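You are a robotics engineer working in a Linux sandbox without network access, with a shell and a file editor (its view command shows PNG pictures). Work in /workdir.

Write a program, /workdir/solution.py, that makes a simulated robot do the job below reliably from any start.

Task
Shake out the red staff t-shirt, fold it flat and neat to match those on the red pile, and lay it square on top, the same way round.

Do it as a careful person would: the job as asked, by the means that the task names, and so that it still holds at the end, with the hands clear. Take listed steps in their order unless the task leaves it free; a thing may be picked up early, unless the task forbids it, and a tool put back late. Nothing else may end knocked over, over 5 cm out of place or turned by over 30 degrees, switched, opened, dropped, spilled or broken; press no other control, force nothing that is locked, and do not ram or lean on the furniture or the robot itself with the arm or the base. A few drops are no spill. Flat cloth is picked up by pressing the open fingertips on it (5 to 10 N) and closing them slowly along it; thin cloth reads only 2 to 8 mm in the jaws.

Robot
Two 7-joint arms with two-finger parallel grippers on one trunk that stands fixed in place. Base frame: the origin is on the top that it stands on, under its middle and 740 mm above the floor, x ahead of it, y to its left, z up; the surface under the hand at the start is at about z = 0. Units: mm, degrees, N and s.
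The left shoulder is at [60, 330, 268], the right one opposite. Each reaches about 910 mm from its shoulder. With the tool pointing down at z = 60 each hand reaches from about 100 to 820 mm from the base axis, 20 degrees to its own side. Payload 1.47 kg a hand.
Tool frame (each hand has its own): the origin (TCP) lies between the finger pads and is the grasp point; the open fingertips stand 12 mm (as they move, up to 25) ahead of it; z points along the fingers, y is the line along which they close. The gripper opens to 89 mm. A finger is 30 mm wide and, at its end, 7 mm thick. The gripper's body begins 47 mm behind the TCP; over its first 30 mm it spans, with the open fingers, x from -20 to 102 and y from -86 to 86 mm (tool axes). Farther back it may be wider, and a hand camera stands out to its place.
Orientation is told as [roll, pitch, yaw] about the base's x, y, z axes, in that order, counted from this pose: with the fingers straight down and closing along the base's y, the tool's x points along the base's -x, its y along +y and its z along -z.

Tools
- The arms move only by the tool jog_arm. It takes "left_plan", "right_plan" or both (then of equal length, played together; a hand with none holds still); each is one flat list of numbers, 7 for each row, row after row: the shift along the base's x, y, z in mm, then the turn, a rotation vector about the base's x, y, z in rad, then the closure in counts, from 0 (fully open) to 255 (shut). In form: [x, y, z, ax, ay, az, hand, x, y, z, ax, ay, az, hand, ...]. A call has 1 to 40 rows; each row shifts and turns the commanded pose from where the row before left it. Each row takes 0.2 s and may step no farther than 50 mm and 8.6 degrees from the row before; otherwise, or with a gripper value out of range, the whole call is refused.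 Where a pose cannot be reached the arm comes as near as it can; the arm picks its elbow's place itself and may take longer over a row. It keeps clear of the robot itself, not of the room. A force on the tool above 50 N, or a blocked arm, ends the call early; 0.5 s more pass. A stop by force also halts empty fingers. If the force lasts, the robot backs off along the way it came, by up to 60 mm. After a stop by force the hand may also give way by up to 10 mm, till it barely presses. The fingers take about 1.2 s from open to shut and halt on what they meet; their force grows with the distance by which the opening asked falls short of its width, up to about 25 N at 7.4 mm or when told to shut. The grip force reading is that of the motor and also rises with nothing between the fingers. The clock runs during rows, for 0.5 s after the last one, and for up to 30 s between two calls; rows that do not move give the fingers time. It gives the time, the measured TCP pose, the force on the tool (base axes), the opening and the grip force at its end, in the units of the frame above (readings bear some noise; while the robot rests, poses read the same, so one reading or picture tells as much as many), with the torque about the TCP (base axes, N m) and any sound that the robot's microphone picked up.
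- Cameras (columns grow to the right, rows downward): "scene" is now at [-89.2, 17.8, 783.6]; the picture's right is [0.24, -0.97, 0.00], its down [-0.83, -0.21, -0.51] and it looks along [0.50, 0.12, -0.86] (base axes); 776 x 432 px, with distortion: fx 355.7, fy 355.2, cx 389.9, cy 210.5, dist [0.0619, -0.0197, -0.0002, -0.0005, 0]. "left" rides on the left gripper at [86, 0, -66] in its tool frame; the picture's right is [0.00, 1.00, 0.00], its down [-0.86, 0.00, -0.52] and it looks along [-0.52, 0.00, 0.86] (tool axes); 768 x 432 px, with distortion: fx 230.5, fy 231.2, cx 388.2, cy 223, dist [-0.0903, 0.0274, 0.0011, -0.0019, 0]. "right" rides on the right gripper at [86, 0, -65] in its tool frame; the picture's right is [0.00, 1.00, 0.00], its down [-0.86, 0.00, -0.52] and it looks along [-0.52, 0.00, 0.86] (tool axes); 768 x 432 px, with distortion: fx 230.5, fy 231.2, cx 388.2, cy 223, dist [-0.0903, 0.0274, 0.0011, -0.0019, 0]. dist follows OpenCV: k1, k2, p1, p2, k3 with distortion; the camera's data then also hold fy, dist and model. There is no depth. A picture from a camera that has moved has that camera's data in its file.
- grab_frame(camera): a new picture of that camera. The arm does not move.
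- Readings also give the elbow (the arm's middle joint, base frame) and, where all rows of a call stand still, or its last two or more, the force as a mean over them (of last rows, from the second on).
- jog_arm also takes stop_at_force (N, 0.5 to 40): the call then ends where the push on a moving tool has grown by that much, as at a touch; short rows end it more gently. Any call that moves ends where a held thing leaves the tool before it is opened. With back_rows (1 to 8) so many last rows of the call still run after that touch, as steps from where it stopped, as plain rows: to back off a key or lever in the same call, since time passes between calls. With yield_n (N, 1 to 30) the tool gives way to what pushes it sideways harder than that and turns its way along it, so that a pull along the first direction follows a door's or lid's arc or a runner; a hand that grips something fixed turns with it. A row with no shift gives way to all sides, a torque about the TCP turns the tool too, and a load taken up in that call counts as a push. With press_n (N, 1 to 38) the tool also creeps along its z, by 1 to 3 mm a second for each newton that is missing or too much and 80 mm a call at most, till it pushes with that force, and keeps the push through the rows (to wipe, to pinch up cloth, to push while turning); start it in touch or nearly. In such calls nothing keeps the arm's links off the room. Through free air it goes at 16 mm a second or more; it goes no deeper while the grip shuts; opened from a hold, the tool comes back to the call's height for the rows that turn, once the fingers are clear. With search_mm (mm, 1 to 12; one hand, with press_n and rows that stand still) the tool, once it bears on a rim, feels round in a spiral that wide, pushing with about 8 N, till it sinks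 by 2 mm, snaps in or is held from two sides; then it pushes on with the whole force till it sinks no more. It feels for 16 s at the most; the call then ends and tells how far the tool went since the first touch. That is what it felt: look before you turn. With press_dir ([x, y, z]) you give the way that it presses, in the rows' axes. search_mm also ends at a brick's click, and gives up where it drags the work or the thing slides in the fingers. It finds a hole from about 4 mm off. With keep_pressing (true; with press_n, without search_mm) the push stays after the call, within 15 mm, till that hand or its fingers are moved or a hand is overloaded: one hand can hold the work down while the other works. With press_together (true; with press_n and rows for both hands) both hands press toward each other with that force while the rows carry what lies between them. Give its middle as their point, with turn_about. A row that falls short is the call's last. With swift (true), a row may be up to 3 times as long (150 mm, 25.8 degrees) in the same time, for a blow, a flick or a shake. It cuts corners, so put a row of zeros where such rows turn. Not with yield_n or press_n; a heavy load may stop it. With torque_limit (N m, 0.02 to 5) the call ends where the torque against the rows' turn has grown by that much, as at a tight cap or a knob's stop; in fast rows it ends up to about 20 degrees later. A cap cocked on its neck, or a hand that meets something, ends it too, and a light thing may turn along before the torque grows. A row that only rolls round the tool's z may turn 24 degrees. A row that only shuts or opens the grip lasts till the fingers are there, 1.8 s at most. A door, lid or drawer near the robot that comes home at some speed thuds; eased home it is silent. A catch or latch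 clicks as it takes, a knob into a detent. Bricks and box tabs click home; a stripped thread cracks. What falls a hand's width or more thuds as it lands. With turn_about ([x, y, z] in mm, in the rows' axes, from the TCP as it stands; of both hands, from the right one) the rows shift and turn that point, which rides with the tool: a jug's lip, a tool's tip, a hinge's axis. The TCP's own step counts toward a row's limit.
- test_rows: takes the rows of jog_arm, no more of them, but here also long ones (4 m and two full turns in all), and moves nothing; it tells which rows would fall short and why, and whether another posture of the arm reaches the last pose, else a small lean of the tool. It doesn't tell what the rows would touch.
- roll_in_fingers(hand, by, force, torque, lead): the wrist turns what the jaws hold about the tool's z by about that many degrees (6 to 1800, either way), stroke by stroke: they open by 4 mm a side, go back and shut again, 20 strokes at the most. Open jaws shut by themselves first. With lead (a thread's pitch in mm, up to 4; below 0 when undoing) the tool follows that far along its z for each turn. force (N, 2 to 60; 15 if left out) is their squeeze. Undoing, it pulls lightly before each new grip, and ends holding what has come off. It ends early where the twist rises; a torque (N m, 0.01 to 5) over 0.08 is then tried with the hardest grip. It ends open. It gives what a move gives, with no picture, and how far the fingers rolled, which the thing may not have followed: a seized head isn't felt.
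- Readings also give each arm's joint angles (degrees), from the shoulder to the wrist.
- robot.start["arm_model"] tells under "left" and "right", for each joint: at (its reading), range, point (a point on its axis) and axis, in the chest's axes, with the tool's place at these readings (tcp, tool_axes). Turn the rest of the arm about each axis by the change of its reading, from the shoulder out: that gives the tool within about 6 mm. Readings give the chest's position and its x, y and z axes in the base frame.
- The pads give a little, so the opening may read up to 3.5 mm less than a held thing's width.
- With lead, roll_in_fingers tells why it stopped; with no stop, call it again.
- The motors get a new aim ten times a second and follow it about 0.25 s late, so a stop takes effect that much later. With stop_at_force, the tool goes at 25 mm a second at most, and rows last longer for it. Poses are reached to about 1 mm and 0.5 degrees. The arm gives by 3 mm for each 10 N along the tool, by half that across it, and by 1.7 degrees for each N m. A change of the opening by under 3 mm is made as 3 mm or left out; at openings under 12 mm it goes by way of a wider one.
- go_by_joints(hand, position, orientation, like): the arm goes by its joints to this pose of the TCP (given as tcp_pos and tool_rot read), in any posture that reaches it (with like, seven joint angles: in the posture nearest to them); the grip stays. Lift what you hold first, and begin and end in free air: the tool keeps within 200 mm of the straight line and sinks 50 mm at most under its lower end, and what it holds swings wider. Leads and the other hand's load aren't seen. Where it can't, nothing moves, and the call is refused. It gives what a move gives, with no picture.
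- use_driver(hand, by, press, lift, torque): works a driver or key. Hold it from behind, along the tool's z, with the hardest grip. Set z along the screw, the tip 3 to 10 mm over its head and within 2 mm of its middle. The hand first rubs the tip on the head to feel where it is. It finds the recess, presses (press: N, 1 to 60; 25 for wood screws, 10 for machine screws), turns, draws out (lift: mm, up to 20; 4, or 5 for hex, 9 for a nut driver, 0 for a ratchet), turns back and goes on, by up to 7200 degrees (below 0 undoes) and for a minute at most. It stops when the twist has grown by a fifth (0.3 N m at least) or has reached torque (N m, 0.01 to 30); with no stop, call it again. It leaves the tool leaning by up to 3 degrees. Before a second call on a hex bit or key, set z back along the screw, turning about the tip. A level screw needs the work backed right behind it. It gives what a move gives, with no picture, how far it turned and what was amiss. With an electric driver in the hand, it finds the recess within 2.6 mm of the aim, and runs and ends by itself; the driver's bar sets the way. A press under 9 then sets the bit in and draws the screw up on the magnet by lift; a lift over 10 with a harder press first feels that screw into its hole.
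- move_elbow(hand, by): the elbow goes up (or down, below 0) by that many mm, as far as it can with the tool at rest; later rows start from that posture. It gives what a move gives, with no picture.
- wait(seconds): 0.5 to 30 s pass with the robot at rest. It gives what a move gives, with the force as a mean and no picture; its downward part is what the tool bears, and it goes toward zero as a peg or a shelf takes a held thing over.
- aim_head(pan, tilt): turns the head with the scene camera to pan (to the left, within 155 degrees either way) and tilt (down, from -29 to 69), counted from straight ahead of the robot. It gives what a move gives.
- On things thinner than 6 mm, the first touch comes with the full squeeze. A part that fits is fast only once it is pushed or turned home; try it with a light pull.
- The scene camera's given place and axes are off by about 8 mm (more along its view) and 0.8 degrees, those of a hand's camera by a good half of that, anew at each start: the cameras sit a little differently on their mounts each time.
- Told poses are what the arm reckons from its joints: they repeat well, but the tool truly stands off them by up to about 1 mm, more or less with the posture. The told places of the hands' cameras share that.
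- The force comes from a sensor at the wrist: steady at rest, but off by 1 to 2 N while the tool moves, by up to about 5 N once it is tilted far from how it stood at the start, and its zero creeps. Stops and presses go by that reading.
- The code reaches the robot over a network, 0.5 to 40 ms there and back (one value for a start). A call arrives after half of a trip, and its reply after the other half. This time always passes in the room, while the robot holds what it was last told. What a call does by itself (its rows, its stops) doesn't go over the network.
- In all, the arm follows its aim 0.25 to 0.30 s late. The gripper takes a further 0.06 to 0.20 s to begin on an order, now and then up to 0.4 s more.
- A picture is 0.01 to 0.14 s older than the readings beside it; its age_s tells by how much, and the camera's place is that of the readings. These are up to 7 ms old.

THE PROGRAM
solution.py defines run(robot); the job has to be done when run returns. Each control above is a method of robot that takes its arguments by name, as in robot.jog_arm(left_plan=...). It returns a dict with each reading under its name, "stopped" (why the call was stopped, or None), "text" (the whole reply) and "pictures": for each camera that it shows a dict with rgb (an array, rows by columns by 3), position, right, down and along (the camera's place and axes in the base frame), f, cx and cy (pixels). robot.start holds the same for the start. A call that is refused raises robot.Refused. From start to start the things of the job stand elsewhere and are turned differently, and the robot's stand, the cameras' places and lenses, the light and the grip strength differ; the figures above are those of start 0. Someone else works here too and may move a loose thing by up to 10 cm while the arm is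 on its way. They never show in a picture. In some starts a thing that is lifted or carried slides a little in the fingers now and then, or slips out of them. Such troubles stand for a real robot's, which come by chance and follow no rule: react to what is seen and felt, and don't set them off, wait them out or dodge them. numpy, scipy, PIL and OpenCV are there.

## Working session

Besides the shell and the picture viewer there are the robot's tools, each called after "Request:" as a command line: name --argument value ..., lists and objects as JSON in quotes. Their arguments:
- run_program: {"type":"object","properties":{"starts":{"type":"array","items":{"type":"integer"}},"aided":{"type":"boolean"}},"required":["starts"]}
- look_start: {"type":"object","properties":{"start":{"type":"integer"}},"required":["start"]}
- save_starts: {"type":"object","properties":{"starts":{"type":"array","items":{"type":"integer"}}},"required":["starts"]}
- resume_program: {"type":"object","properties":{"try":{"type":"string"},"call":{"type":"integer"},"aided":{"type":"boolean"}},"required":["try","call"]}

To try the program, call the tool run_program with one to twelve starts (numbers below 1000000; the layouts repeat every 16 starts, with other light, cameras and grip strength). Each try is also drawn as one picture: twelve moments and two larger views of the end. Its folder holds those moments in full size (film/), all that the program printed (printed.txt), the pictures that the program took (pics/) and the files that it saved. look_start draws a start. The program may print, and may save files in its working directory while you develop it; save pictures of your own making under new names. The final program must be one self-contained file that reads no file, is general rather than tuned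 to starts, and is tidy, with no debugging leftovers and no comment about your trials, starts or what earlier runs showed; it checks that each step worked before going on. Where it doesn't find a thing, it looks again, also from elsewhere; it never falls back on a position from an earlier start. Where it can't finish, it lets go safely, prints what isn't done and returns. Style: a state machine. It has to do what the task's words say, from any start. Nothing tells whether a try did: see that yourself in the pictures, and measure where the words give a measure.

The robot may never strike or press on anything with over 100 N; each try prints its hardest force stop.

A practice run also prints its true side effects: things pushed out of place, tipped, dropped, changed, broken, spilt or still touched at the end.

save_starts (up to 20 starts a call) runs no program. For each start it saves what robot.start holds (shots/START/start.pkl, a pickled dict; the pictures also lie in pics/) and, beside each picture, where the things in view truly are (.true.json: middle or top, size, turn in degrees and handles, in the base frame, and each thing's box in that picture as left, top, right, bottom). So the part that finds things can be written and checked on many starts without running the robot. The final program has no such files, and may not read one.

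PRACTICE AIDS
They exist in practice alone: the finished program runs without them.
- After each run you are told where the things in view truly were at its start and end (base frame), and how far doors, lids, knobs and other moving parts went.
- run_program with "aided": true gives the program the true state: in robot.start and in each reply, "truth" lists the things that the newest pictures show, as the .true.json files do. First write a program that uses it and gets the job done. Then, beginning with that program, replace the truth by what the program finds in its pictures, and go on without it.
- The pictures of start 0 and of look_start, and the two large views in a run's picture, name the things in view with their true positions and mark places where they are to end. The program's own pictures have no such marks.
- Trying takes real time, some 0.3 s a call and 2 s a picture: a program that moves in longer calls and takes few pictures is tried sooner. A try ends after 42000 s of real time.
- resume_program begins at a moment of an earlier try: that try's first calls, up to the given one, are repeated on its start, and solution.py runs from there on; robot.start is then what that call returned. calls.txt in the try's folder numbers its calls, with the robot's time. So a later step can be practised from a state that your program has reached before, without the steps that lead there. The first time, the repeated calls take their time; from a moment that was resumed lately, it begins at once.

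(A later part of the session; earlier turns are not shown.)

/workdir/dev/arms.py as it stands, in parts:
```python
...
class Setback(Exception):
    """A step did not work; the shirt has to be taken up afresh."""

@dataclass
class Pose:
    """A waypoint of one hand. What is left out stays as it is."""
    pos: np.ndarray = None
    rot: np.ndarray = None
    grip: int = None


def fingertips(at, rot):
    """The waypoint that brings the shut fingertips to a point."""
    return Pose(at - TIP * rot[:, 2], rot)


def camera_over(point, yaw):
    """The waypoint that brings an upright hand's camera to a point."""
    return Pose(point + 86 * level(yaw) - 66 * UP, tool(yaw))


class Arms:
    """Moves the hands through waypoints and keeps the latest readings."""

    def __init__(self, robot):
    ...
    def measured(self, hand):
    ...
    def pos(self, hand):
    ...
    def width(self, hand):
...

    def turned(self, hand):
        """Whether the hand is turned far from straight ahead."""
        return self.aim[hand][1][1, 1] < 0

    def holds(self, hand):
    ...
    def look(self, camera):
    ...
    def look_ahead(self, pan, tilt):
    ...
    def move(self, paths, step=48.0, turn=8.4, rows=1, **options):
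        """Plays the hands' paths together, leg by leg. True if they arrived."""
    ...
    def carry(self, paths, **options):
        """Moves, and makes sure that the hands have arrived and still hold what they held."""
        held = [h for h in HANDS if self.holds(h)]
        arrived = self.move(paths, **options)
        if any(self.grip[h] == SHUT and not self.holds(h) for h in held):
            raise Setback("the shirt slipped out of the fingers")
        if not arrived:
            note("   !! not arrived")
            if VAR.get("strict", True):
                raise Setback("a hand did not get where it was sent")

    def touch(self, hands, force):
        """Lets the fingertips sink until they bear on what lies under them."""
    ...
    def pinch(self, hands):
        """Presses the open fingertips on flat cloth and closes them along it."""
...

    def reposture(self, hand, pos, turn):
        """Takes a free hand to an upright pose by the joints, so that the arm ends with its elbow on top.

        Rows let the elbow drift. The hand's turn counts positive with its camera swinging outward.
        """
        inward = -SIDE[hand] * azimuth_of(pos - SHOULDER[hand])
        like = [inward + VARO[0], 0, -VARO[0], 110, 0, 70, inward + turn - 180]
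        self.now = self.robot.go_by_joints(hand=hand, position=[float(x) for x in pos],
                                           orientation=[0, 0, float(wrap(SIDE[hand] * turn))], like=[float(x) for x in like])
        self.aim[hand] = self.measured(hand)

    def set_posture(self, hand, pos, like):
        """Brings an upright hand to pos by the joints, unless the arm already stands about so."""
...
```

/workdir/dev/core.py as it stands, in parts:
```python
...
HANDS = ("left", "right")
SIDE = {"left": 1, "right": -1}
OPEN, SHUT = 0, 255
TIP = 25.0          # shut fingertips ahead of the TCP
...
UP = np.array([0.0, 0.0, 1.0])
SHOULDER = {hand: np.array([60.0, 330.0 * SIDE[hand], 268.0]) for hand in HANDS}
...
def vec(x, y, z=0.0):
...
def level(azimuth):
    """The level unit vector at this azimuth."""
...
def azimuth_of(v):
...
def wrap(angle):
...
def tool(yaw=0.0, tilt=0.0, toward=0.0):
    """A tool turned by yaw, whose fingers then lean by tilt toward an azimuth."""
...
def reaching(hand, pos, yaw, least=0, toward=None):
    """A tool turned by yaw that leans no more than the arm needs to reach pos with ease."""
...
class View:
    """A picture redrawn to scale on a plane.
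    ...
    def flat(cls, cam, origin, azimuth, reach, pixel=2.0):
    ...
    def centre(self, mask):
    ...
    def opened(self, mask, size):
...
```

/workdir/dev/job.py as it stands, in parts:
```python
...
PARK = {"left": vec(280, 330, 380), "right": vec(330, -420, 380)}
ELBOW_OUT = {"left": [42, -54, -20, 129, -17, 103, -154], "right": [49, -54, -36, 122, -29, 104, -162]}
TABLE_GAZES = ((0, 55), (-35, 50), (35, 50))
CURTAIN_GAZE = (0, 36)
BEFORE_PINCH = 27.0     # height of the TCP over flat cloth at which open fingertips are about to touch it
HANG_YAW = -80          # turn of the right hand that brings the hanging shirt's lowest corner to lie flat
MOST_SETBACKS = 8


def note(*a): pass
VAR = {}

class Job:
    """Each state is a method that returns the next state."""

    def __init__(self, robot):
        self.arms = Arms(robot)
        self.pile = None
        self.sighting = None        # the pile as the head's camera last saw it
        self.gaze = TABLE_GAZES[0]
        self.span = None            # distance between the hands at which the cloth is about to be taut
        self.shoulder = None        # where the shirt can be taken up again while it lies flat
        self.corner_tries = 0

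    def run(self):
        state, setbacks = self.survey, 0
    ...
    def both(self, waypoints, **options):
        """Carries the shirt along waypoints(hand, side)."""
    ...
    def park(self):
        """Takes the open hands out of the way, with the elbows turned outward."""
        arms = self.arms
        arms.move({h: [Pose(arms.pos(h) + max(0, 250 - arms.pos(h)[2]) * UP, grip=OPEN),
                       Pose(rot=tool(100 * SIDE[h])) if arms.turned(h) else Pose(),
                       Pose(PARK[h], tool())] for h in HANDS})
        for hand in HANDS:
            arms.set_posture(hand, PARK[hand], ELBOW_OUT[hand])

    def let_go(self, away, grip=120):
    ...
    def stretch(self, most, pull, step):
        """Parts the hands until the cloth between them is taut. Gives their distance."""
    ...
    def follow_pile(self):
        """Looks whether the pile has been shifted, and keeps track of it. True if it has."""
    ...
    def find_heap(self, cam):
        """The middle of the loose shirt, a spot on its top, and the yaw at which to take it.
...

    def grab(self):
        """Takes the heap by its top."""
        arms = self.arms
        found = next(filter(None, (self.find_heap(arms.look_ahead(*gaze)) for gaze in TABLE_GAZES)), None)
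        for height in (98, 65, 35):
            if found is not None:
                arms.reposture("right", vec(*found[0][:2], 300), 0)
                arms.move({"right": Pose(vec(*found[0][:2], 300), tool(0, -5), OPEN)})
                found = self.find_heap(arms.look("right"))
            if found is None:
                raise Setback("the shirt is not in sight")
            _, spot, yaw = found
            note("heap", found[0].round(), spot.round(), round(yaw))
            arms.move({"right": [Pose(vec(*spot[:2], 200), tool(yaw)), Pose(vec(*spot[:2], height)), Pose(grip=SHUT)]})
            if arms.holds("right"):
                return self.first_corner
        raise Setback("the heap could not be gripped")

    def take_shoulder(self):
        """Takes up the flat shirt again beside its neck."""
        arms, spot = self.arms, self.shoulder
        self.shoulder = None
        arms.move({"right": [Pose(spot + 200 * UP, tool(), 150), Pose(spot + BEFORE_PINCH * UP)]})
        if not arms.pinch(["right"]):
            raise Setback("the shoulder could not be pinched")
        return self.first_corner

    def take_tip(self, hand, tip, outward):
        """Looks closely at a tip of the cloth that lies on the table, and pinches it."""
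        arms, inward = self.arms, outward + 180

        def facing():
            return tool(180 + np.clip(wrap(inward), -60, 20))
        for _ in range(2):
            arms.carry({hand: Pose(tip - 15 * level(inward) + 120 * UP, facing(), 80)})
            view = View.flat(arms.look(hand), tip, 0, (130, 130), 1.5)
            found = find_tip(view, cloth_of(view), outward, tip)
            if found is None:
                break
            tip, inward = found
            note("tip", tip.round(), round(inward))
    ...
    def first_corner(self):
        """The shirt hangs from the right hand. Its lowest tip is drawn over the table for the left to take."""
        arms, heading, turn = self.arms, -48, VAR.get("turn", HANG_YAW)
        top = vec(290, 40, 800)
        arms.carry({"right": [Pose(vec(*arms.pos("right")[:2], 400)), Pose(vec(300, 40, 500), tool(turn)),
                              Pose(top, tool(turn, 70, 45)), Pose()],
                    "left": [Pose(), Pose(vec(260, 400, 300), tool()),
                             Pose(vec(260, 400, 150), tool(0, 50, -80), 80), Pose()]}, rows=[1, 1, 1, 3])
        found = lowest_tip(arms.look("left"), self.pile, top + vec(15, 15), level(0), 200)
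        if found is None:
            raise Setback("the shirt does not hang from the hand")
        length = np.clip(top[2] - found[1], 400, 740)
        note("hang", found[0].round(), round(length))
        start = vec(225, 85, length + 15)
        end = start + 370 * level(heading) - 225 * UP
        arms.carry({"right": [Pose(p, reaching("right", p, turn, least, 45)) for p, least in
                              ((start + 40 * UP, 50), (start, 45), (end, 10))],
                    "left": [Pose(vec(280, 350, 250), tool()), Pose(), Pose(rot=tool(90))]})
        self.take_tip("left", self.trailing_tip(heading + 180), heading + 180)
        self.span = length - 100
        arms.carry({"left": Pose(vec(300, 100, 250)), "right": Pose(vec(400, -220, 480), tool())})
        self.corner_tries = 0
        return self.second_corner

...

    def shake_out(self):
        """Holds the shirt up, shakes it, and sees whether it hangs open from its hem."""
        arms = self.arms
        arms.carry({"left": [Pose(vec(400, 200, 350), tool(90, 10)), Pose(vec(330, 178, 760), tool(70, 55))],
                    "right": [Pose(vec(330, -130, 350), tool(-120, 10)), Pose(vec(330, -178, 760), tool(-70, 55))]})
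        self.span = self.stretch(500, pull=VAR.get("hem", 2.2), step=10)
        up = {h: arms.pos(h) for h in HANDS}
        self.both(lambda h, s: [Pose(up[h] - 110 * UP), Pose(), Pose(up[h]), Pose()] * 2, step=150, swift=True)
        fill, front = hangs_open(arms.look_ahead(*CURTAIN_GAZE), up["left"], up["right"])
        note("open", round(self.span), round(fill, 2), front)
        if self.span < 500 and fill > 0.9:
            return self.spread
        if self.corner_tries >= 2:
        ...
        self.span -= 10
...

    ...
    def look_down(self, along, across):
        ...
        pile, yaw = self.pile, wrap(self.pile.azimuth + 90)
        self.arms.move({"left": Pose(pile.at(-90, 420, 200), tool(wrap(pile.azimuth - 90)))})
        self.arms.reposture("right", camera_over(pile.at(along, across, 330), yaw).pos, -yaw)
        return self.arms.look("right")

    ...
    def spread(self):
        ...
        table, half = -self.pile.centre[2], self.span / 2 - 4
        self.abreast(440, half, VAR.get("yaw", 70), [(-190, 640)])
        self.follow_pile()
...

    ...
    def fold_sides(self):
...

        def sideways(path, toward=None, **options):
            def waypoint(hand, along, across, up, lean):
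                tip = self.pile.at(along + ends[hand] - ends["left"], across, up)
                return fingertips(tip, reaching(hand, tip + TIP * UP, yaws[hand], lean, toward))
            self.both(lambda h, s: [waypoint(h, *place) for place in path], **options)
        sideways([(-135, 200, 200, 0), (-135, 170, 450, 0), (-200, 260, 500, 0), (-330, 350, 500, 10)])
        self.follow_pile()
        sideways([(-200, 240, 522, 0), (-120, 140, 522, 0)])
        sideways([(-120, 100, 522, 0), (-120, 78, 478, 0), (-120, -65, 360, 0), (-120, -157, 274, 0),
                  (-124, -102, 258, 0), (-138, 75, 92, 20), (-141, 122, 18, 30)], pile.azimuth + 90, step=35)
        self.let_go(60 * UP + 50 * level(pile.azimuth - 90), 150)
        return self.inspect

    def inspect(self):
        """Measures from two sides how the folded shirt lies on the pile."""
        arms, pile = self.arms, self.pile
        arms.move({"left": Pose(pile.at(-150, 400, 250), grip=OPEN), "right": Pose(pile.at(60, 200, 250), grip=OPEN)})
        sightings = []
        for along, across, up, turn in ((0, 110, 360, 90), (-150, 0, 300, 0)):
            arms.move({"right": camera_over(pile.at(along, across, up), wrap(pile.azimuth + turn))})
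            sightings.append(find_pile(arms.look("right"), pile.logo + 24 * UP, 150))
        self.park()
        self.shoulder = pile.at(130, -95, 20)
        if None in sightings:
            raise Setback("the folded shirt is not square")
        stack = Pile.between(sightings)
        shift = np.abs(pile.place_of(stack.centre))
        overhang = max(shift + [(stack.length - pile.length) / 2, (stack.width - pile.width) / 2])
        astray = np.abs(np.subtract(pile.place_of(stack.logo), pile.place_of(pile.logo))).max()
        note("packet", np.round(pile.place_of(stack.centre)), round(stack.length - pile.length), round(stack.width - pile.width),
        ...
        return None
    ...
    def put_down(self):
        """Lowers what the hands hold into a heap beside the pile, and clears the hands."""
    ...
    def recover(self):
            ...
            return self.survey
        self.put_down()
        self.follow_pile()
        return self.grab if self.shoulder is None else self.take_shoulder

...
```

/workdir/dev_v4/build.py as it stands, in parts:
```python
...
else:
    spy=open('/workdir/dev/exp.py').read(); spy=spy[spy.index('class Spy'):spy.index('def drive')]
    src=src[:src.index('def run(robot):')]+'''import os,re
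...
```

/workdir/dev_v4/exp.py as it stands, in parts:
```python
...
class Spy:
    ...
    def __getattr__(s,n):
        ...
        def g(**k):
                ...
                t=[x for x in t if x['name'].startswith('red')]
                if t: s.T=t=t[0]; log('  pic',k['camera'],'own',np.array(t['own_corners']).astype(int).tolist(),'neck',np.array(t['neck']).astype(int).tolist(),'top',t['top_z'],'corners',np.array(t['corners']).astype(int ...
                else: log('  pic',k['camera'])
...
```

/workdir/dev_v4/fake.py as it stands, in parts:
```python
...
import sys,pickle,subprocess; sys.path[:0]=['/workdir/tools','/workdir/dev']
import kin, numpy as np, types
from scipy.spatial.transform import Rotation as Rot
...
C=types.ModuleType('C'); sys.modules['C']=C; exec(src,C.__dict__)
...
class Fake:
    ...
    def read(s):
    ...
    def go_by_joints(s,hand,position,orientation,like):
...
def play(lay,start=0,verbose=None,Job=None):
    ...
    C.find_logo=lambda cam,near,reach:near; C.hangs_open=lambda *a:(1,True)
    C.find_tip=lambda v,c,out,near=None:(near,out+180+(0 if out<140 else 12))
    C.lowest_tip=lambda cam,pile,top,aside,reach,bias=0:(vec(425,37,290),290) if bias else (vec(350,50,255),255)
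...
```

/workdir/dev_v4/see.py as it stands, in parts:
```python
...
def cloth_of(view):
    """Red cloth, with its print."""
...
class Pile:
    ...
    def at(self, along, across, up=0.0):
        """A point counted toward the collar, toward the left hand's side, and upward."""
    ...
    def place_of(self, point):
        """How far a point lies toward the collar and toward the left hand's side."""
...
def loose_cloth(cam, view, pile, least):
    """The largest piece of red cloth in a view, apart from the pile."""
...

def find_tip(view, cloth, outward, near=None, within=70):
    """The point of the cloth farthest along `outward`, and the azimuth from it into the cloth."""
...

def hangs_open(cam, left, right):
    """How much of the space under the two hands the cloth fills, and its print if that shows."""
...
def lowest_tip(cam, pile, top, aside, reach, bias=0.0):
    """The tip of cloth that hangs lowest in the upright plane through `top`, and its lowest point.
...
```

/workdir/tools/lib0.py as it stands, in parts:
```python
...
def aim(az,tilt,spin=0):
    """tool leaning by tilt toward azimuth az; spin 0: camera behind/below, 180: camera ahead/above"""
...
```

```bash
cd /workdir && python - <<'E'
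p='dev/exp.py'; s=open(p).read()
s=s.replace("np.array(t['corners']).astype(int).tolist())","np.array(t['corners']).astype(int).tolist(),'open',t.get('lies_open'),'centre',t.get('centre'))")
open(p,'w').write(s)

p='dev/arms.py'; s=open(p).read()
s=s[:s.index('    def reposture')]+'''    def swing(self, hand, pos, yaw, like):
        """Takes a free hand by the joints to an upright pose, in the posture nearest to `like`."""
        self.now = self.robot.go_by_joints(hand=hand, position=[float(x) for x in pos],
                                           orientation=[0, 0, float(yaw)], like=[float(q) for q in like])
        self.aim[hand] = self.measured(hand)

    def swing_elbow_up(self, hand, pos, yaw):
        """The same with the elbow on top. Long series of rows let it drift outward and down."""
        inward = -SIDE[hand] * azimuth_of(pos - SHOULDER[hand])
        self.swing(hand, pos, yaw, [inward, 0, 0, 110, 0, 70, inward + SIDE[hand] * yaw - 180])
'''
s=s.replace('''            note("   !! not arrived")
            if VAR.get("strict", True):
                raise Setback("a hand did not get where it was sent")
''','''            raise Setback("a hand did not get where it was sent")
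''')
open(p,'w').write(s)

p='dev/see.py'; s=open(p).read()
old=s[s.index('def find_tip'):s.index('def hangs_open')]
new='''@dataclass
class Tip:
    """A tip of cloth on the table: the azimuth from it into the cloth, and the angle that the cloth fills around it."""
    point: np.ndarray
    inward: float
    angle: float


def find_tip(view, cloth, outward, near=None):
    """The tip of the cloth that lies farthest along `outward`."""
    points = view.points[view.opened(cloth, 8)]
    options = points if near is None else points[np.linalg.norm(points - near, axis=1) < 70]
    if len(options) == 0:
        return None
    reach = options @ level(outward)
    point = options[reach > reach.max() - 4].mean(0)
    around = np.linalg.norm(view.points - point, axis=-1) < 55
    return Tip(point, azimuth_of(view.centre(cloth & around) - point), 360 * cloth[around].mean())


'''
s=s.replace(old,new); open(p,'w').write(s)

p='dev/job.py'; s=open(p).read()
def rep(a,b):
    global s
    assert a in s,a
    s=s.replace(a,b)
rep('''HANG_YAW = -80          # turn of the right hand that brings the hanging shirt's lowest corner to lie flat
''','''HANG_YAWS = (-80, -110, -55, -80)      # turns of the right hand that may bring the lowest corner to lie flat
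''')
rep('''        self.corner_tries = 0

    def run''','''        self.lays = 0               # tries at the first corner from the present hold
        self.corner_tries = 0       # tries at the second

    def run''')
rep('''            arms.set_posture(hand, PARK[hand], ELBOW_OUT[hand])
''','''            if np.abs(arms.joints(hand) - ELBOW_OUT[hand]).max() > 10:
                arms.swing(hand, PARK[hand], 0, ELBOW_OUT[hand])
''')
old=s[s.index('    def grab(self)'):s.index('    def shake_out')]
new='''    def grab(self):
        """Takes the heap by its top."""
        arms = self.arms
        found = next(filter(None, (self.find_heap(arms.look_ahead(*gaze)) for gaze in TABLE_GAZES)), None)
        if found is not None:
            arms.swing_elbow_up("right", vec(*found[0][:2], 300), 0)
        for height in (98, 65, 35):
            if found is not None:
                arms.move({"right": Pose(vec(*found[0][:2], 300), tool(0, -5), OPEN)})
                found = self.find_heap(arms.look("right"))
            if found is None:
                raise Setback("the shirt is not in sight")
            _, spot, yaw = found
            note("heap", found[0].round(), spot.round(), round(yaw))
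            arms.move({"right": [Pose(vec(*spot[:2], 200), tool(yaw)), Pose(vec(*spot[:2], height)), Pose(grip=SHUT)]})
            if arms.holds("right"):
                self.lays = 0
                return self.hang
        raise Setback("the heap could not be gripped")

    def take_shoulder(self):
        """Takes up the flat shirt again beside its neck."""
        arms, spot = self.arms, self.shoulder
        self.shoulder = None
        arms.swing_elbow_up("right", spot + 250 * UP, 0)
        arms.move({"right": [Pose(spot + 200 * UP, grip=150), Pose(spot + BEFORE_PINCH * UP)]})
        if not arms.pinch(["right"]):
            raise Setback("the shoulder could not be pinched")
        self.lays = 0
        return self.hang

    def find_trailing_tip(self, hand, outward, sharp):
        """The tip of the cloth on the table that lies farthest toward `outward`, as seen from close by.

        From there it is looked for toward `sharp`, along which no edge of it runs.
        """
        arms = self.arms
        cam = arms.look_ahead(*TABLE_GAZES[0])
        view = View.flat(cam, vec(330, 0, 5), 0, (210, 230), 2.0)
        cloth = loose_cloth(cam, view, self.pile, 2000)
        tip = None if cloth is None else find_tip(view, cloth, outward)
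        if tip is not None:
            note("trailing", tip.point.round(), round(tip.inward))
            arms.carry({hand: Pose(tip.point + 15 * level(outward) + 120 * UP, facing(outward + 180), 80)})
            view = View.flat(arms.look(hand), tip.point, 0, (130, 130), 1.5)
            tip = find_tip(view, cloth_of(view), sharp, tip.point)
        note("tip", tip and (tip.point.round(), round(tip.inward), round(tip.angle)))
        return tip

    def pinch_tip(self, hand, tip):
        spot = vec(*(tip.point + 22 * level(tip.inward))[:2], BEFORE_PINCH)
        self.arms.carry({hand: [Pose(spot + 40 * UP, facing(tip.inward)), Pose(spot)]})
        return self.arms.pinch([hand])

    def hang(self):
        """Lets the shirt hang from the right hand, and sees how far down it reaches."""
        arms = self.arms
        if self.lays == len(HANG_YAWS):
            raise Setback("no corner could be taken from this hold")
        turn, top = HANG_YAWS[self.lays], vec(290, 40, 800)
        self.lays += 1
        raised = {h: arms.pos(h) + max(0, 400 - arms.pos(h)[2]) * UP for h in HANDS}
        arms.carry({"right": [Pose(raised["right"]), Pose(vec(300, 40, 500), tool(turn)), Pose(top, tool(turn, 70, 45)), Pose()],
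                    "left": [Pose(raised["left"] + vec(0, 50)), Pose(vec(260, 400, 300), tool(20)),
                             Pose(vec(260, 400, 150), tool(0, 50, -80), 80), Pose()]}, rows=[1, 1, 1, 3])
        found = lowest_tip(arms.look("left"), self.pile, top + vec(15, 15), level(0), 200)
        if found is None:
            raise Setback("the shirt does not hang from the hand")
        self.length = np.clip(top[2] - found[1], 400, 740)
        note("hang", found[0].round(), round(self.length))
        return self.first_corner

    def first_corner(self):
        """Draws the hanging shirt's lowest corner over the table, for the left hand to take."""
        arms, heading, turn = self.arms, -48, HANG_YAWS[self.lays - 1]
        start = vec(225, 85, self.length + 15)
        end = start + 370 * level(heading) - 225 * UP
        arms.carry({"right": [Pose(p, reaching("right", p, turn, least, 45)) for p, least in
                              ((start + 40 * UP, 50), (start, 45), (end, 10))],
                    "left": [Pose(vec(280, 350, 250), tool()), Pose(), Pose(rot=tool(90))]})
        tip = self.find_trailing_tip("left", heading + 180, heading + 164)
        choosy = self.lays < len(HANG_YAWS) - 1
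        if tip is None or choosy and tip.angle < FLAT_CORNER:
            return self.hang
        if not self.pinch_tip("left", tip):
            arms.carry({"left": Pose(arms.pos("left") + 30 * UP, grip=80)})
            return self.hang
        arms.carry({"left": Pose(vec(300, 100, 250)), "right": Pose(vec(400, -220, 480), tool())})
        note("first width", arms.width("left"))
        if arms.width("left") > CORNER_THICKNESS:
            return self.drop_corner
        self.span, self.corner_tries = self.length - 100, 0
        return self.second_corner

    def drop_corner(self):
        """The left hand has caught more than a corner, and lets go of it."""
        arms = self.arms
        arms.carry({"left": [Pose(vec(300, 100, 200), tool(90)), Pose(grip=80), Pose(vec(280, 250, 300))],
                    "right": [Pose(vec(340, -80, 500), tool()), Pose(), Pose()]})
        return self.hang

    def second_corner(self):
        """The shirt hangs stretched between the hands. The right one changes over to its lowest tip."""
        arms, span = self.arms, self.span

        def curtain(x, left_y, z):
            ends = {"left": vec(x, left_y, z), "right": vec(x, left_y - np.sqrt(span ** 2 - 50 ** 2), z + 50)}
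            return {h: Pose(ends[h], reaching(h, ends[h], yaw)) for h, yaw in (("left", 90), ("right", 0))}
        arms.carry(curtain(440, span / 2, 620))
        span = self.stretch(820, pull=1.4, step=20 if span > self.length - 110 else 30) - 10
        left = arms.pos("left")
        found = lowest_tip(arms.look_ahead(*CURTAIN_GAZE), self.pile, vec(425, 0, 700), level(90), 450, bias=0.6)
        note("curtain", round(span), found and (found[0].round(), "depth", round(left[2] - found[0][2])))
        depth = 0 if found is None else left[2] - found[0][2]
        if depth < 280 and self.corner_tries == 0 and self.lays < len(HANG_YAWS) - 1:
            return self.drop_corner
        if depth < 220:
            raise Setback("no corner hangs down between the hands")
        aside = np.clip(left[1] - found[0][1], 120, 300)
        path = [curtain(x, aside, depth + z) for x, z in ((240, 90), (195, 30), (260, -10), (520, -185))]
        self.both(lambda h, s: [poses[h] for poses in path])
        drop = self.pile.at(0, 0, 100)
        arms.carry({"right": [Pose(drop), Pose(grip=60), Pose(drop + vec(-40, 0, 150))]})
        arms.swing_elbow_up("right", vec(420, -250, 290), -130)
        self.corner_tries += 1
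        for _ in range(2):
            tip = self.find_trailing_tip("right", 155, 155)
            if tip is not None and self.pinch_tip("right", tip):
                return self.shake_out
            arms.carry({"right": [Pose(arms.pos("right") + 100 * UP, grip=80), Pose(vec(420, -250, 290), tool(-130))]})
        raise Setback("the second corner could not be pinched")

'''
new=new.replace("step=20 if span > self.length - 110 else 30","step=20")
s=s.replace(old,new)
rep('''MOST_SETBACKS = 8
''','''FLAT_CORNER = 104       # angle that a corner fills at the least if it is not folded over
CORNER_THICKNESS = 5.8  # opening of the jaws with one corner in them, at the most
MOST_SETBACKS = 8
''')
rep('''class Job:''','''def facing(azimuth):
    """The upright tool whose camera looks back along the cloth from that azimuth, as far as the wrists allow."""
    return tool(180 + np.clip(wrap(azimuth), -60, 20))


class Job:''')
rep('''        self.span = None            # distance''','''        self.length = None          # how far the shirt hangs down from the right hand
        self.span = None            # distance''')
rep('VAR.get("hem", 2.2)','2.6')
s=s.replace('VAR.get("yaw", 70)','80')
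rep('''self.arms.reposture("right", camera_over(pile.at(along, across, 330), yaw).pos, -yaw)''','''self.arms.swing_elbow_up("right", camera_over(pile.at(along, across, 330), yaw).pos, yaw)''')
old=s[s.index('        def sideways'):s.index('    def inspect')]
new='''        def sideways(path, toward=None, **options):
            """The path gives the fingertips' along, across and up, and the least lean. Pairs are (left, right)."""
            def waypoint(hand, place):
                along, across, up, lean = (np.broadcast_to(value, 2)[HANDS.index(hand)] for value in place)
                tip = self.pile.at(along + ends[hand] - ends["left"], across, up)
                return fingertips(tip, reaching(hand, tip + TIP * UP, yaws[hand], lean, toward))
            self.both(lambda h, s: [waypoint(h, place) for place in path], **options)
        sideways([(-135, 200, 200, 0), (-135, 170, 450, 0), (-200, 260, 500, 0), (-330, 350, 500, 10)])
        self.follow_pile()
        sideways([(-200, 240, 522, 0), (-120, 140, 522, 0)])
        sideways([(-120, 100, 522, 0), (-120, 78, 478, 0), (-120, -65, (375, 365), 0), (-120, -157, (308, 286), 0),
                  (-124, -102, (276, 264), 0), (-138, (78, 69), 92, 20), (-141, (126, 114), 18, 30)], pile.azimuth + 90, step=35)
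        self.let_go(60 * UP + 50 * level(pile.azimuth - 90), 150)
        return self.pat

    def pat(self):
        """Pats down the two corners where the folds cross."""
        arms, pile = self.arms, self.pile
        arms.move({"left": Pose(pile.at(-150, 400, 250), grip=OPEN), "right": Pose(pile.at(60, 170, 200), grip=SHUT)})
        for across in (105, -115):
            spot = pile.at(-150, across, 60)
            arms.move({"right": [Pose(spot + 60 * UP, reaching("right", spot + 40 * UP, -90)), Pose(spot)]})
            arms.touch(["right"], 5)
            arms.move({"right": Pose(spot + 60 * UP)})
        return self.inspect

'''
s=s.replace(old,new)
rep('''        arms.move({"left": Pose(pile.at(-150, 400, 250), grip=OPEN), "right": Pose(pile.at(60, 200, 250), grip=OPEN)})
        sightings''','''        arms.move({"right": Pose(arms.pos("right") + 50 * UP, grip=OPEN)})
        sightings''')
rep('''astray = np.abs(np.subtract(pile.place_of(stack.logo), pile.place_of(pile.logo))).max()''','''astray = abs(pile.place_of(stack.logo)[1] - pile.place_of(pile.logo)[1])''')
rep('''        self.put_down()
        self.follow_pile()
''','''        if self.arms.holds("right") and self.corner_tries == 0 and self.lays < len(HANG_YAWS):
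            return self.drop_corner
        self.put_down()
        self.follow_pile()
''')
s=s.replace("self.lays = 0\n                return","self.lays = self.corner_tries = 0\n                return").replace("self.lays = 0\n        return self.hang","self.lays = self.corner_tries = 0\n        return self.hang")
rep("self.span, self.corner_tries = self.length - 100, 0","self.span = self.length - 100")
open(p,'w').write(s)
p='dev/arms.py'; s=open(p).read()
rep('''    def turned(self''','''    def joints(self, hand):
        return np.array(self.now[hand + "_joint angles"], float)

    def turned(self''')
open(p,'w').write(s)
p='dev/fake.py'; s=open(p).read()
rep("C.find_tip=lambda v,c,out,near=None:(near,out+180+(0 if out<140 else 12))","""bad=[int(os.environ.get('BAD',0))]
    def ft(v,c,out,near=None):
        if near is None: return C.Tip(vec(235,140,5) if out<140 else vec(230,20,5),0,0)
        bad[0]-=1; return C.Tip(near,out+180+(0 if out<140 else 12),120 if bad[0]<0 else 90)
    C.find_tip=ft; C.loose_cloth=lambda *a:1""")
rep("import kin,","import os,kin,")
open(p,'w').write(s)
E
python dev/fake.py | grep -v '^The'; BAD=2 python dev/fake.py | grep -E 'hang|corner'
```

```text
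survey         left  | e  0 z455 q1  67 m 21/7 | e  0 z455 q1  67 m 21/7 | e  0 z455 q1  67 m 21/7 | e  0 z455 q1  67 m 21/7 | e  0 z455 q1  67 m 21/7
survey         right | e  0 z481 q1  64 m  9/7 | e  0 z475 q1  66 m  9/7 | e  0 z483 q1  61 m  9/7 | e  0 z488 q1  57 m  9/7 | e  0 z486 q1  57 m  9/7
grab           right | e  0 z527 q1  55 m 43/7 | e  0 z530 q1  49 m 37/7 | e  0 z548 q1  49 m 38/7 | e  0 z557 q1  57 m 44/4 | e  0 z545 q1  56 m 44/7
hang           left  | e  0 z198 q1  41 m  2/7 | e  0 z198 q1  41 m  2/7 | e  0 z198 q1  41 m  2/7 | e  0 z198 q1  41 m  2/7 | e  0 z198 q1  41 m  2/7
hang           right | e  0 z536 q1  60 m 43/7 | e  0 z539 q1  57 m 37/7 | e  0 z555 q1  53 m 38/7 | e  0 z557 q1  57 m 45/7 | e  0 z552 q1  57 m 44/7
first_corner   left  | e  0 z219 q1  52 m  7/7 | e  0 z219 q1  52 m  7/7 | e  0 z219 q1  52 m  7/7 | e  0 z219 q1  52 m  7/7 | e  0 z219 q1  52 m  7/7
first_corner   right | e  0 z537 q1  77 m 29/7 | e  0 z537 q1  73 m 28/7 | e  0 z538 q1  68 m 26/7 | e  0 z538 q1  69 m 26/7 | e  0 z537 q1  73 m 28/7
second_corner  left  | e  0 z451 q1  32 m 36/4 | e  0 z451 q1  32 m 36/4 | e  0 z451 q1  32 m 36/4 | e  0 z451 q1  32 m 36/4 | e  0 z451 q1  32 m 36/4
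second_corner  right | e  0 z427 q1 127 m 21/7 | e  0 z430 q1 131 m 20/7 | e  0 z434 q1 120 m 16/7 | e  0 z433 q1  98 m 18/7 | e  0 z430 q1 113 m 20/7
shake_out      left  | e  0 z507 q1  35 m 50/4 | e  0 z507 q1  35 m 50/4 | e  0 z507 q1  35 m 50/4 | e  0 z507 q1  35 m 50/4 | e  0 z507 q1  35 m 50/4
shake_out      right | e  0 z503 q1  26 m 34/4 | e  0 z503 q1  26 m 34/4 | e  0 z503 q1  26 m 34/4 | e  0 z503 q1  26 m 34/4 | e  0 z503 q1  26 m 34/4
spread         left  | e  0 z526 q1  29 m 49/4 | e  0 z517 q1  30 m 57/4 | e  0 z524 q1  30 m 53/4 | e  0 z499 q1  30 m 41/4 | e  0 z513 q1  30 m 45/4
spread         right | e  0 z389 q1  37 m 28/7 | e  0 z367 q1  37 m 24/7 | e  0 z402 q1  38 m 20/7 | e  0 z418 q1  39 m 20/7 | e  0 z409 q1  38 m 25/7
fold_in_half   left  | e  0 z529 q1  28 m 33/4 | e  0 z534 q1  39 m 41/4 | e  0 z534 q1  40 m 40/4 | e  0 z512 q1  36 m 34/4 | e  0 z520 q1  29 m 33/4
fold_in_half   right | e  0 z389 q1  23 m 31/7 | e  0 z400 q1  18 m 26/7 | e  0 z410 q1  15 m 21/7 | e  0 z484 q1  18 m 22/7 | e  0 z448 q1  21 m 27/7
fold_sides     left  | e  0 z425 q1  28 m 34/4 | e  0 z349 q1  32 m 41/4 | e  0 z355 q1  44 m 41/4 | e  0 z408 q1  61 m 35/4 | e  0 z431 q1  42 m 33/4
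fold_sides     right | e  0 z545 q1  33 m 21/4 | e  0 z537 q1  27 m 21/4 | e  0 z519 q1  25 m 12/4 | e  0 z460 q1  29 m  3/4 | e  0 z515 q1  31 m 12/4
pat            left  | e  0 z471 q1   0 m 24/4 | e  0 z515 q1   5 m 29/4 | e  0 z480 q1   0 m 28/4 | e  0 z421 q1   9 m 20/4 | e  0 z429 q1   0 m 22/4
pat            right | e  0 z431 q1  20 m 29/4 | e  0 z425 q1  16 m 28/4 | e  0 z431 q1  10 m 18/4 | e  0 z485 q1  21 m 11/4 | e  0 z451 q1  17 m 19/4
inspect        right | e  0 z449 q1  32 m  2/7 | e  0 z444 q1  30 m  0/7 | e  0 z447 q1  29 m  0/7 | e  0 z503 q1  34 m  3/7 | e  0 z468 q1  32 m  2/7
inspect        left  | e  0 z471 q1  10 m  1/7 | e  0 z499 q1  13 m  3/7 | e  0 z480 q1  12 m  2/7 | e  0 z421 q1  11 m  2/7 | e  0 z429 q1   8 m  0/7
hang           left  | e  0 z150 q1  70 m  0/2 | e  0 z150 q1  70 m  0/2 | e  0 z150 q1  70 m  0/2 | e  0 z150 q1  70 m  0/2 | e  0 z150 q1  70 m  0/2
hang           right | e  0 z536 q1 100 m 43/7 | e  0 z539 q1  96 m 37/7 | e  0 z554 q1  90 m 38/7 | e  0 z553 q1  92 m 45/7 | e  0 z551 q1  96 m 44/7
first_corner   left  | e  0 z172 q1  59 m  4/2 | e  0 z172 q1  59 m  4/2 | e  0 z172 q1  59 m  4/2 | e  0 z172 q1  59 m  4/2 | e  0 z172 q1  59 m  4/2
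first_corner   right | e  0 z499 q1 110 m 48/7 | e  0 z508 q1 107 m 46/7 | e  0 z516 q1 103 m 43/7 | e  0 z514 q1 104 m 44/7 | e  0 z507 q1 107 m 46/7
second_corner  left  | e  0 z450 q1  42 m 36/4 | e  0 z450 q1  42 m 36/4 | e  0 z450 q1  42 m 36/4 | e  0 z450 q1  42 m 36/4 | e  0 z450 q1  42 m 36/4
second_corner  right | e  0 z344 q1 127 m 32/7 | e  0 z357 q1 126 m 31/7 | e  0 z377 q1 115 m 30/7 | e  0 z370 q1 107 m 30/7 | e  0 z358 q1 116 m 31/7
```

```bash
cd /workdir && python - <<'E'
p='dev/job.py'; s=open(p).read()
def rep(a,b):
    global s
    assert a in s,a
    s=s.replace(a,b)
rep('''"left": [Pose(raised["left"] + vec(0, 50)), Pose(vec(260, 400, 300), tool(20)),
                             Pose(vec(260, 400, 150), tool(0, 50, -80), 80), Pose()]}, rows=[1, 1, 1, 3])''',
'''"left": [Pose(vec(330, 350, 300), tool(90), 80), Pose(vec(400, 380, 250), tool(140)),
                             Pose(vec(420, 380, 150), tool(180, 50, -100)), Pose()]}, rows=[1, 1, 1, 3])''')
rep('''        raised = {h: arms.pos(h) + max(0, 400 - arms.pos(h)[2]) * UP for h in HANDS}
''','')
rep('Pose(raised["right"])','Pose(vec(*arms.pos("right")[:2], 400))')
rep('''"left": [Pose(vec(280, 350, 250), tool()), Pose(), Pose(rot=tool(90))]})''','''"left": [Pose(vec(330, 370, 250), tool(130)), Pose(), Pose()]})''')
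rep('''            return self.drop_corner
        self.put_down()''','''            return self.drop_corner if self.arms.holds("left") else self.hang
        self.put_down()''')
open(p,'w').write(s)
E
python dev/fake.py | grep -E 'left'; BAD=2 python dev/fake.py | grep -E 'hang|corner'; python dev/build.py dev
```

```text
survey         left  | e  0 z455 q1  67 m 21/7 | e  0 z455 q1  67 m 21/7 | e  0 z455 q1  67 m 21/7 | e  0 z455 q1  67 m 21/7 | e  0 z455 q1  67 m 21/7
hang           left  | e  0 z482 q1  39 m 27/7 | e  0 z482 q1  39 m 27/7 | e  0 z482 q1  39 m 27/7 | e  0 z482 q1  39 m 27/7 | e  0 z482 q1  39 m 27/7
first_corner   left  | e  0 z492 q1  25 m 12/4 | e  0 z492 q1  25 m 12/4 | e  0 z492 q1  25 m 12/4 | e  0 z492 q1  25 m 12/4 | e  0 z492 q1  25 m 12/4
second_corner  left  | e  0 z447 q1  17 m 36/4 | e  0 z447 q1  17 m 36/4 | e  0 z447 q1  17 m 36/4 | e  0 z447 q1  17 m 36/4 | e  0 z447 q1  17 m 36/4
shake_out      left  | e  0 z499 q1  19 m 50/4 | e  0 z499 q1  19 m 50/4 | e  0 z499 q1  19 m 50/4 | e  0 z499 q1  19 m 50/4 | e  0 z499 q1  19 m 50/4
spread         left  | e  0 z525 q1  13 m 49/4 | e  0 z514 q1  13 m 57/4 | e  0 z524 q1  13 m 53/4 | e  0 z498 q1  14 m 41/4 | e  0 z511 q1  13 m 45/4
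fold_in_half   left  | e  0 z515 q1   1 m 34/4 | e  0 z528 q1  21 m 41/4 | e  0 z526 q1  28 m 41/4 | e  0 z484 q1   2 m 35/4 | e  0 z499 q1   0 m 34/4
fold_sides     left  | e  0 z423 q1  29 m 34/4 | e  0 z338 q1  33 m 42/4 | e 41 z291 q1  59 m  4/4 | e  0 z422 q1  27 m 26/3 | e  0 z423 q1  47 m 34/4
pat            left  | e  0 z439 q1   0 m 23/4 | e  0 z479 q1   0 m 29/4 | e  0 z415 q1   0 m 20/4 | e  0 z417 q1   0 m 21/4
inspect        left  | e  0 z424 q1   0 m 22/3 | e  0 z432 q1   0 m 23/3 | e  0 z381 q1   0 m 20/4 | e  0 z397 q1   0 m 21/4
hang           left  | e  0 z482 q1  39 m 14/4 | e  0 z482 q1  39 m 14/4 | e  0 z482 q1  39 m 14/4 | e  0 z482 q1  39 m 14/4 | e  0 z482 q1  39 m 14/4
hang           right | e  0 z533 q1 100 m 43/7 | e  0 z537 q1  95 m 37/7 | e  0 z553 q1  90 m 38/7 | e  0 z553 q1  91 m 45/7 | e  0 z550 q1  96 m 44/7
first_corner   left  | e  0 z492 q1  31 m 12/4 | e  0 z492 q1  31 m 12/4 | e  0 z492 q1  31 m 12/4 | e  0 z492 q1  31 m 12/4 | e  0 z492 q1  31 m 12/4
first_corner   right | e  0 z499 q1 110 m 48/7 | e  0 z508 q1 107 m 46/7 | e  0 z516 q1 103 m 43/7 | e  0 z514 q1 104 m 44/7 | e  0 z507 q1 107 m 46/7
second_corner  left  | e  0 z450 q1  25 m 36/4 | e  0 z450 q1  25 m 36/4 | e  0 z450 q1  25 m 36/4 | e  0 z450 q1  25 m 36/4 | e  0 z450 q1  25 m 36/4
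second_corner  right | e  0 z344 q1 127 m 32/7 | e  0 z357 q1 126 m 31/7 | e  0 z377 q1 115 m 30/7 | e  0 z370 q1 107 m 30/7 | e  0 z358 q1 116 m 31/7
```

```bash
cd /workdir && python - <<'E'
p='dev/job.py'; s=open(p).read()
def rep(a,b):
    global s
    assert a in s,a
    s=s.replace(a,b)
rep('''        self.arms.move({"left": Pose(pile.at(-90, 420, 200), tool(wrap(pile.azimuth - 90)))})
''','''        self.arms.swing_elbow_up("left", pile.at(-90, 420, 200), wrap(pile.azimuth - 90))
''')
open(p,'w').write(s)
E
python dev/fake.py | grep -E 'left'; python dev/fake.py C left | sed -n '/== shake/,$p' | uniq; grep -A12 "== fold_sides" runs/025_start162/log.txt | grep -E "^jog|  q" | cut -c1-60;  grep -B8 "== inspect" runs/025_start162/log.txt | grep -E "^jog|  q" | cut -c1-60
```

```text
survey         left  | e  0 z455 q1  67 m 21/7 | e  0 z455 q1  67 m 21/7 | e  0 z455 q1  67 m 21/7 | e  0 z455 q1  67 m 21/7 | e  0 z455 q1  67 m 21/7
hang           left  | e  0 z482 q1  39 m 27/7 | e  0 z482 q1  39 m 27/7 | e  0 z482 q1  39 m 27/7 | e  0 z482 q1  39 m 27/7 | e  0 z482 q1  39 m 27/7
first_corner   left  | e  0 z492 q1  25 m 12/4 | e  0 z492 q1  25 m 12/4 | e  0 z492 q1  25 m 12/4 | e  0 z492 q1  25 m 12/4 | e  0 z492 q1  25 m 12/4
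second_corner  left  | e  0 z447 q1  17 m 36/4 | e  0 z447 q1  17 m 36/4 | e  0 z447 q1  17 m 36/4 | e  0 z447 q1  17 m 36/4 | e  0 z447 q1  17 m 36/4
shake_out      left  | e  0 z499 q1  19 m 50/4 | e  0 z499 q1  19 m 50/4 | e  0 z499 q1  19 m 50/4 | e  0 z499 q1  19 m 50/4 | e  0 z499 q1  19 m 50/4
spread         left  | e  0 z525 q1  13 m 49/4 | e  0 z514 q1  13 m 57/4 | e  0 z524 q1  13 m 53/4 | e  0 z498 q1  14 m 41/4 | e  0 z511 q1  13 m 45/4
fold_in_half   left  | e  0 z545 q1  53 m 35/4 | e  0 z535 q1  57 m 43/4 | e  0 z537 q1  65 m 42/4 | e  0 z544 q1  72 m 34/4 | e  0 z542 q1  63 m 34/4
fold_sides     left  | e  0 z421 q1  55 m 32/7 | e  0 z350 q1  50 m 37/7 | e  0 z359 q1  50 m 42/4 | e  0 z433 q1  70 m 35/4 | e  0 z430 q1  61 m 34/4
pat            left  | e  0 z478 q1  46 m 21/4 | e  0 z517 q1  47 m 27/4 | e  0 z507 q1  49 m 25/4 | e  0 z441 q1  72 m 19/4 | e  0 z456 q1  58 m 19/4
inspect        left  | e  0 z474 q1  38 m 18/7 | e  0 z480 q1  40 m 20/7 | e  0 z471 q1  47 m 25/4 | e  0 z416 q1  72 m 19/4 | e  0 z448 q1  54 m 19/4
== shake_out
   [ 14 -30  18  72 -18  88 -84] [330. 178. 760.] [-53. -16.  78.] elbow [-44. 340. 547.]
   [ 15 -30  17  73 -18  88 -85] [330. 183. 760.] [-53. -16.  78.] elbow [-46. 342. 546.]
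   [ 15 -31  16  73 -18  88 -85] [330. 188. 760.] [-53. -16.  78.] elbow [-47. 343. 545.]
   [ 15 -31  15  74 -18  88 -86] [330. 193. 760.] [-53. -16.  78.] elbow [-49. 345. 545.]
== spread
   [  6 -41   0  69   1 117 -47] [204. 310. 700.] [-26.  23. 121.] elbow [-91. 347. 524.]
   [-11  21  28 124 -16  38 -26] [529. 193.  55.] [ -0.  -0. 126.] elbow [211. 334. 524.]
   [-15   8  32 118  -5  55 -34] [529. 193. 175.] [ -0.  -0. 126.] elbow [149. 325. 552.]
== fold_in_half
   GO [-15.   8.  32. 118.  -5.  55. -34.] -> [ 45. -26.   0. 140.   0.  66.   1.] 0 0
   [ 44  15  -2 136   1  29  -3] [386.  41.  27.] [ -0.  -0. 136.] elbow [154. 244. 537.]
   [ 56   6   9  70  -1 104  20] [270. -93. 464.] [  0.  -0. 136.] elbow [100. 258. 554.]
   [ 56   5   9  72  -1 104  20] [268. -90. 464.] [  0.  -0. 136.] elbow [ 97. 262. 555.]
   [ 56   4   9  73  -1 103  20] [265. -87. 464.] [  0.  -0. 136.] elbow [ 95. 265. 557.]
   [ 40  14  -5 135   2  31 -10] [421.  74.  41.] [  0.  -0. 136.] elbow [156. 254. 540.]
   [ 39   3  -7 129   0  48 -13] [442.  96. 141.] [  0.  -0. 136.] elbow [115. 295. 559.]
== fold_sides
   GO [ 39.   3.  -7. 129.   0.  48. -13.] -> [ 45. -26.   0. 140.   0.  66.   1.] 0 0
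   [ 48  25  -8 120   6  36 -99] [451.   6.  34.] [-0. -0. 46.] elbow [180. 210. 513.]
   [  39   -7  -22   74   -4   93 -117] [507. 218. 562.] [-18. -10.  48.] elbow [ 82. 337. 565.]
   [ 50   2  -8  75   0  61 -92] [508. -70. 580.] [-42.  -1.  47.] elbow [106. 287. 559.]
   [  43   28   -1  119   23    3 -114] [536. -67.  79.] [-30.   0.  46.] elbow [195. 205. 502.]
   [  48   13   -6  130   20    8 -111] [500. -33. 139.] [-30.   0.  46.] elbow [142. 249. 542.]
== pat
   [ 42 -47  -8 156  -2  41 -98] [354. 121. 289.] [-30.   0.  46.] elbow [-68. 453. 507.]
== inspect
   [  48  -56  -22  129  -19  104 -150] [280. 330. 380.] [ 0.  0. -0.] elbow [-70. 504. 472.]
The shirt lies folded on the pile.
jog t=137.7 L[298, 94, 233][0, 0, 137] F[-0.2, -0.3, 0.1] w4
jog t=141.4 L[463, 17, 30][0, 0, 47] F[-0.7, -0.3, 0.1] w59.
jog t=142.8 L[464, 17, 26][0, 0, 47] F[-1.8, 0.4, 5.5] w59.8
jog t=145.5 L[464, 17, 30][0, -1, 47] F[0.4, -0.6, 6.1] w8.0
jog t=150.4 L[505, 221, 556][-16, -8, 48] F[-1.2, -0.5, -0.9
jog t=153.2 L[509, -64, 574][-42, -1, 47] F[-0.5, -0.4, -0.4
jog t=159.2 L[544, -66, 75][-30, 0, 47] F[0.8, -1.2, 2.0] w6
jog t=161.8 L[507, -32, 132][-30, 0, 47] F[-0.2, -0.3, -0.1]
jog t=142.8 L[464, 17, 26][0, 0, 47] F[-1.8, 0.4, 5.5] w59.8
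jog t=145.5 L[464, 17, 30][0, -1, 47] F[0.4, -0.6, 6.1] w8.0
jog t=150.4 L[505, 221, 556][-16, -8, 48] F[-1.2, -0.5, -0.9
jog t=153.2 L[509, -64, 574][-42, -1, 47] F[-0.5, -0.4, -0.4
jog t=159.2 L[544, -66, 75][-30, 0, 47] F[0.8, -1.2, 2.0] w6
jog t=161.8 L[507, -32, 132][-30, 0, 47] F[-0.2, -0.3, -0.1]
```

```bash
cd /workdir && python dev/build.py dev
```

```text
(no output)
```

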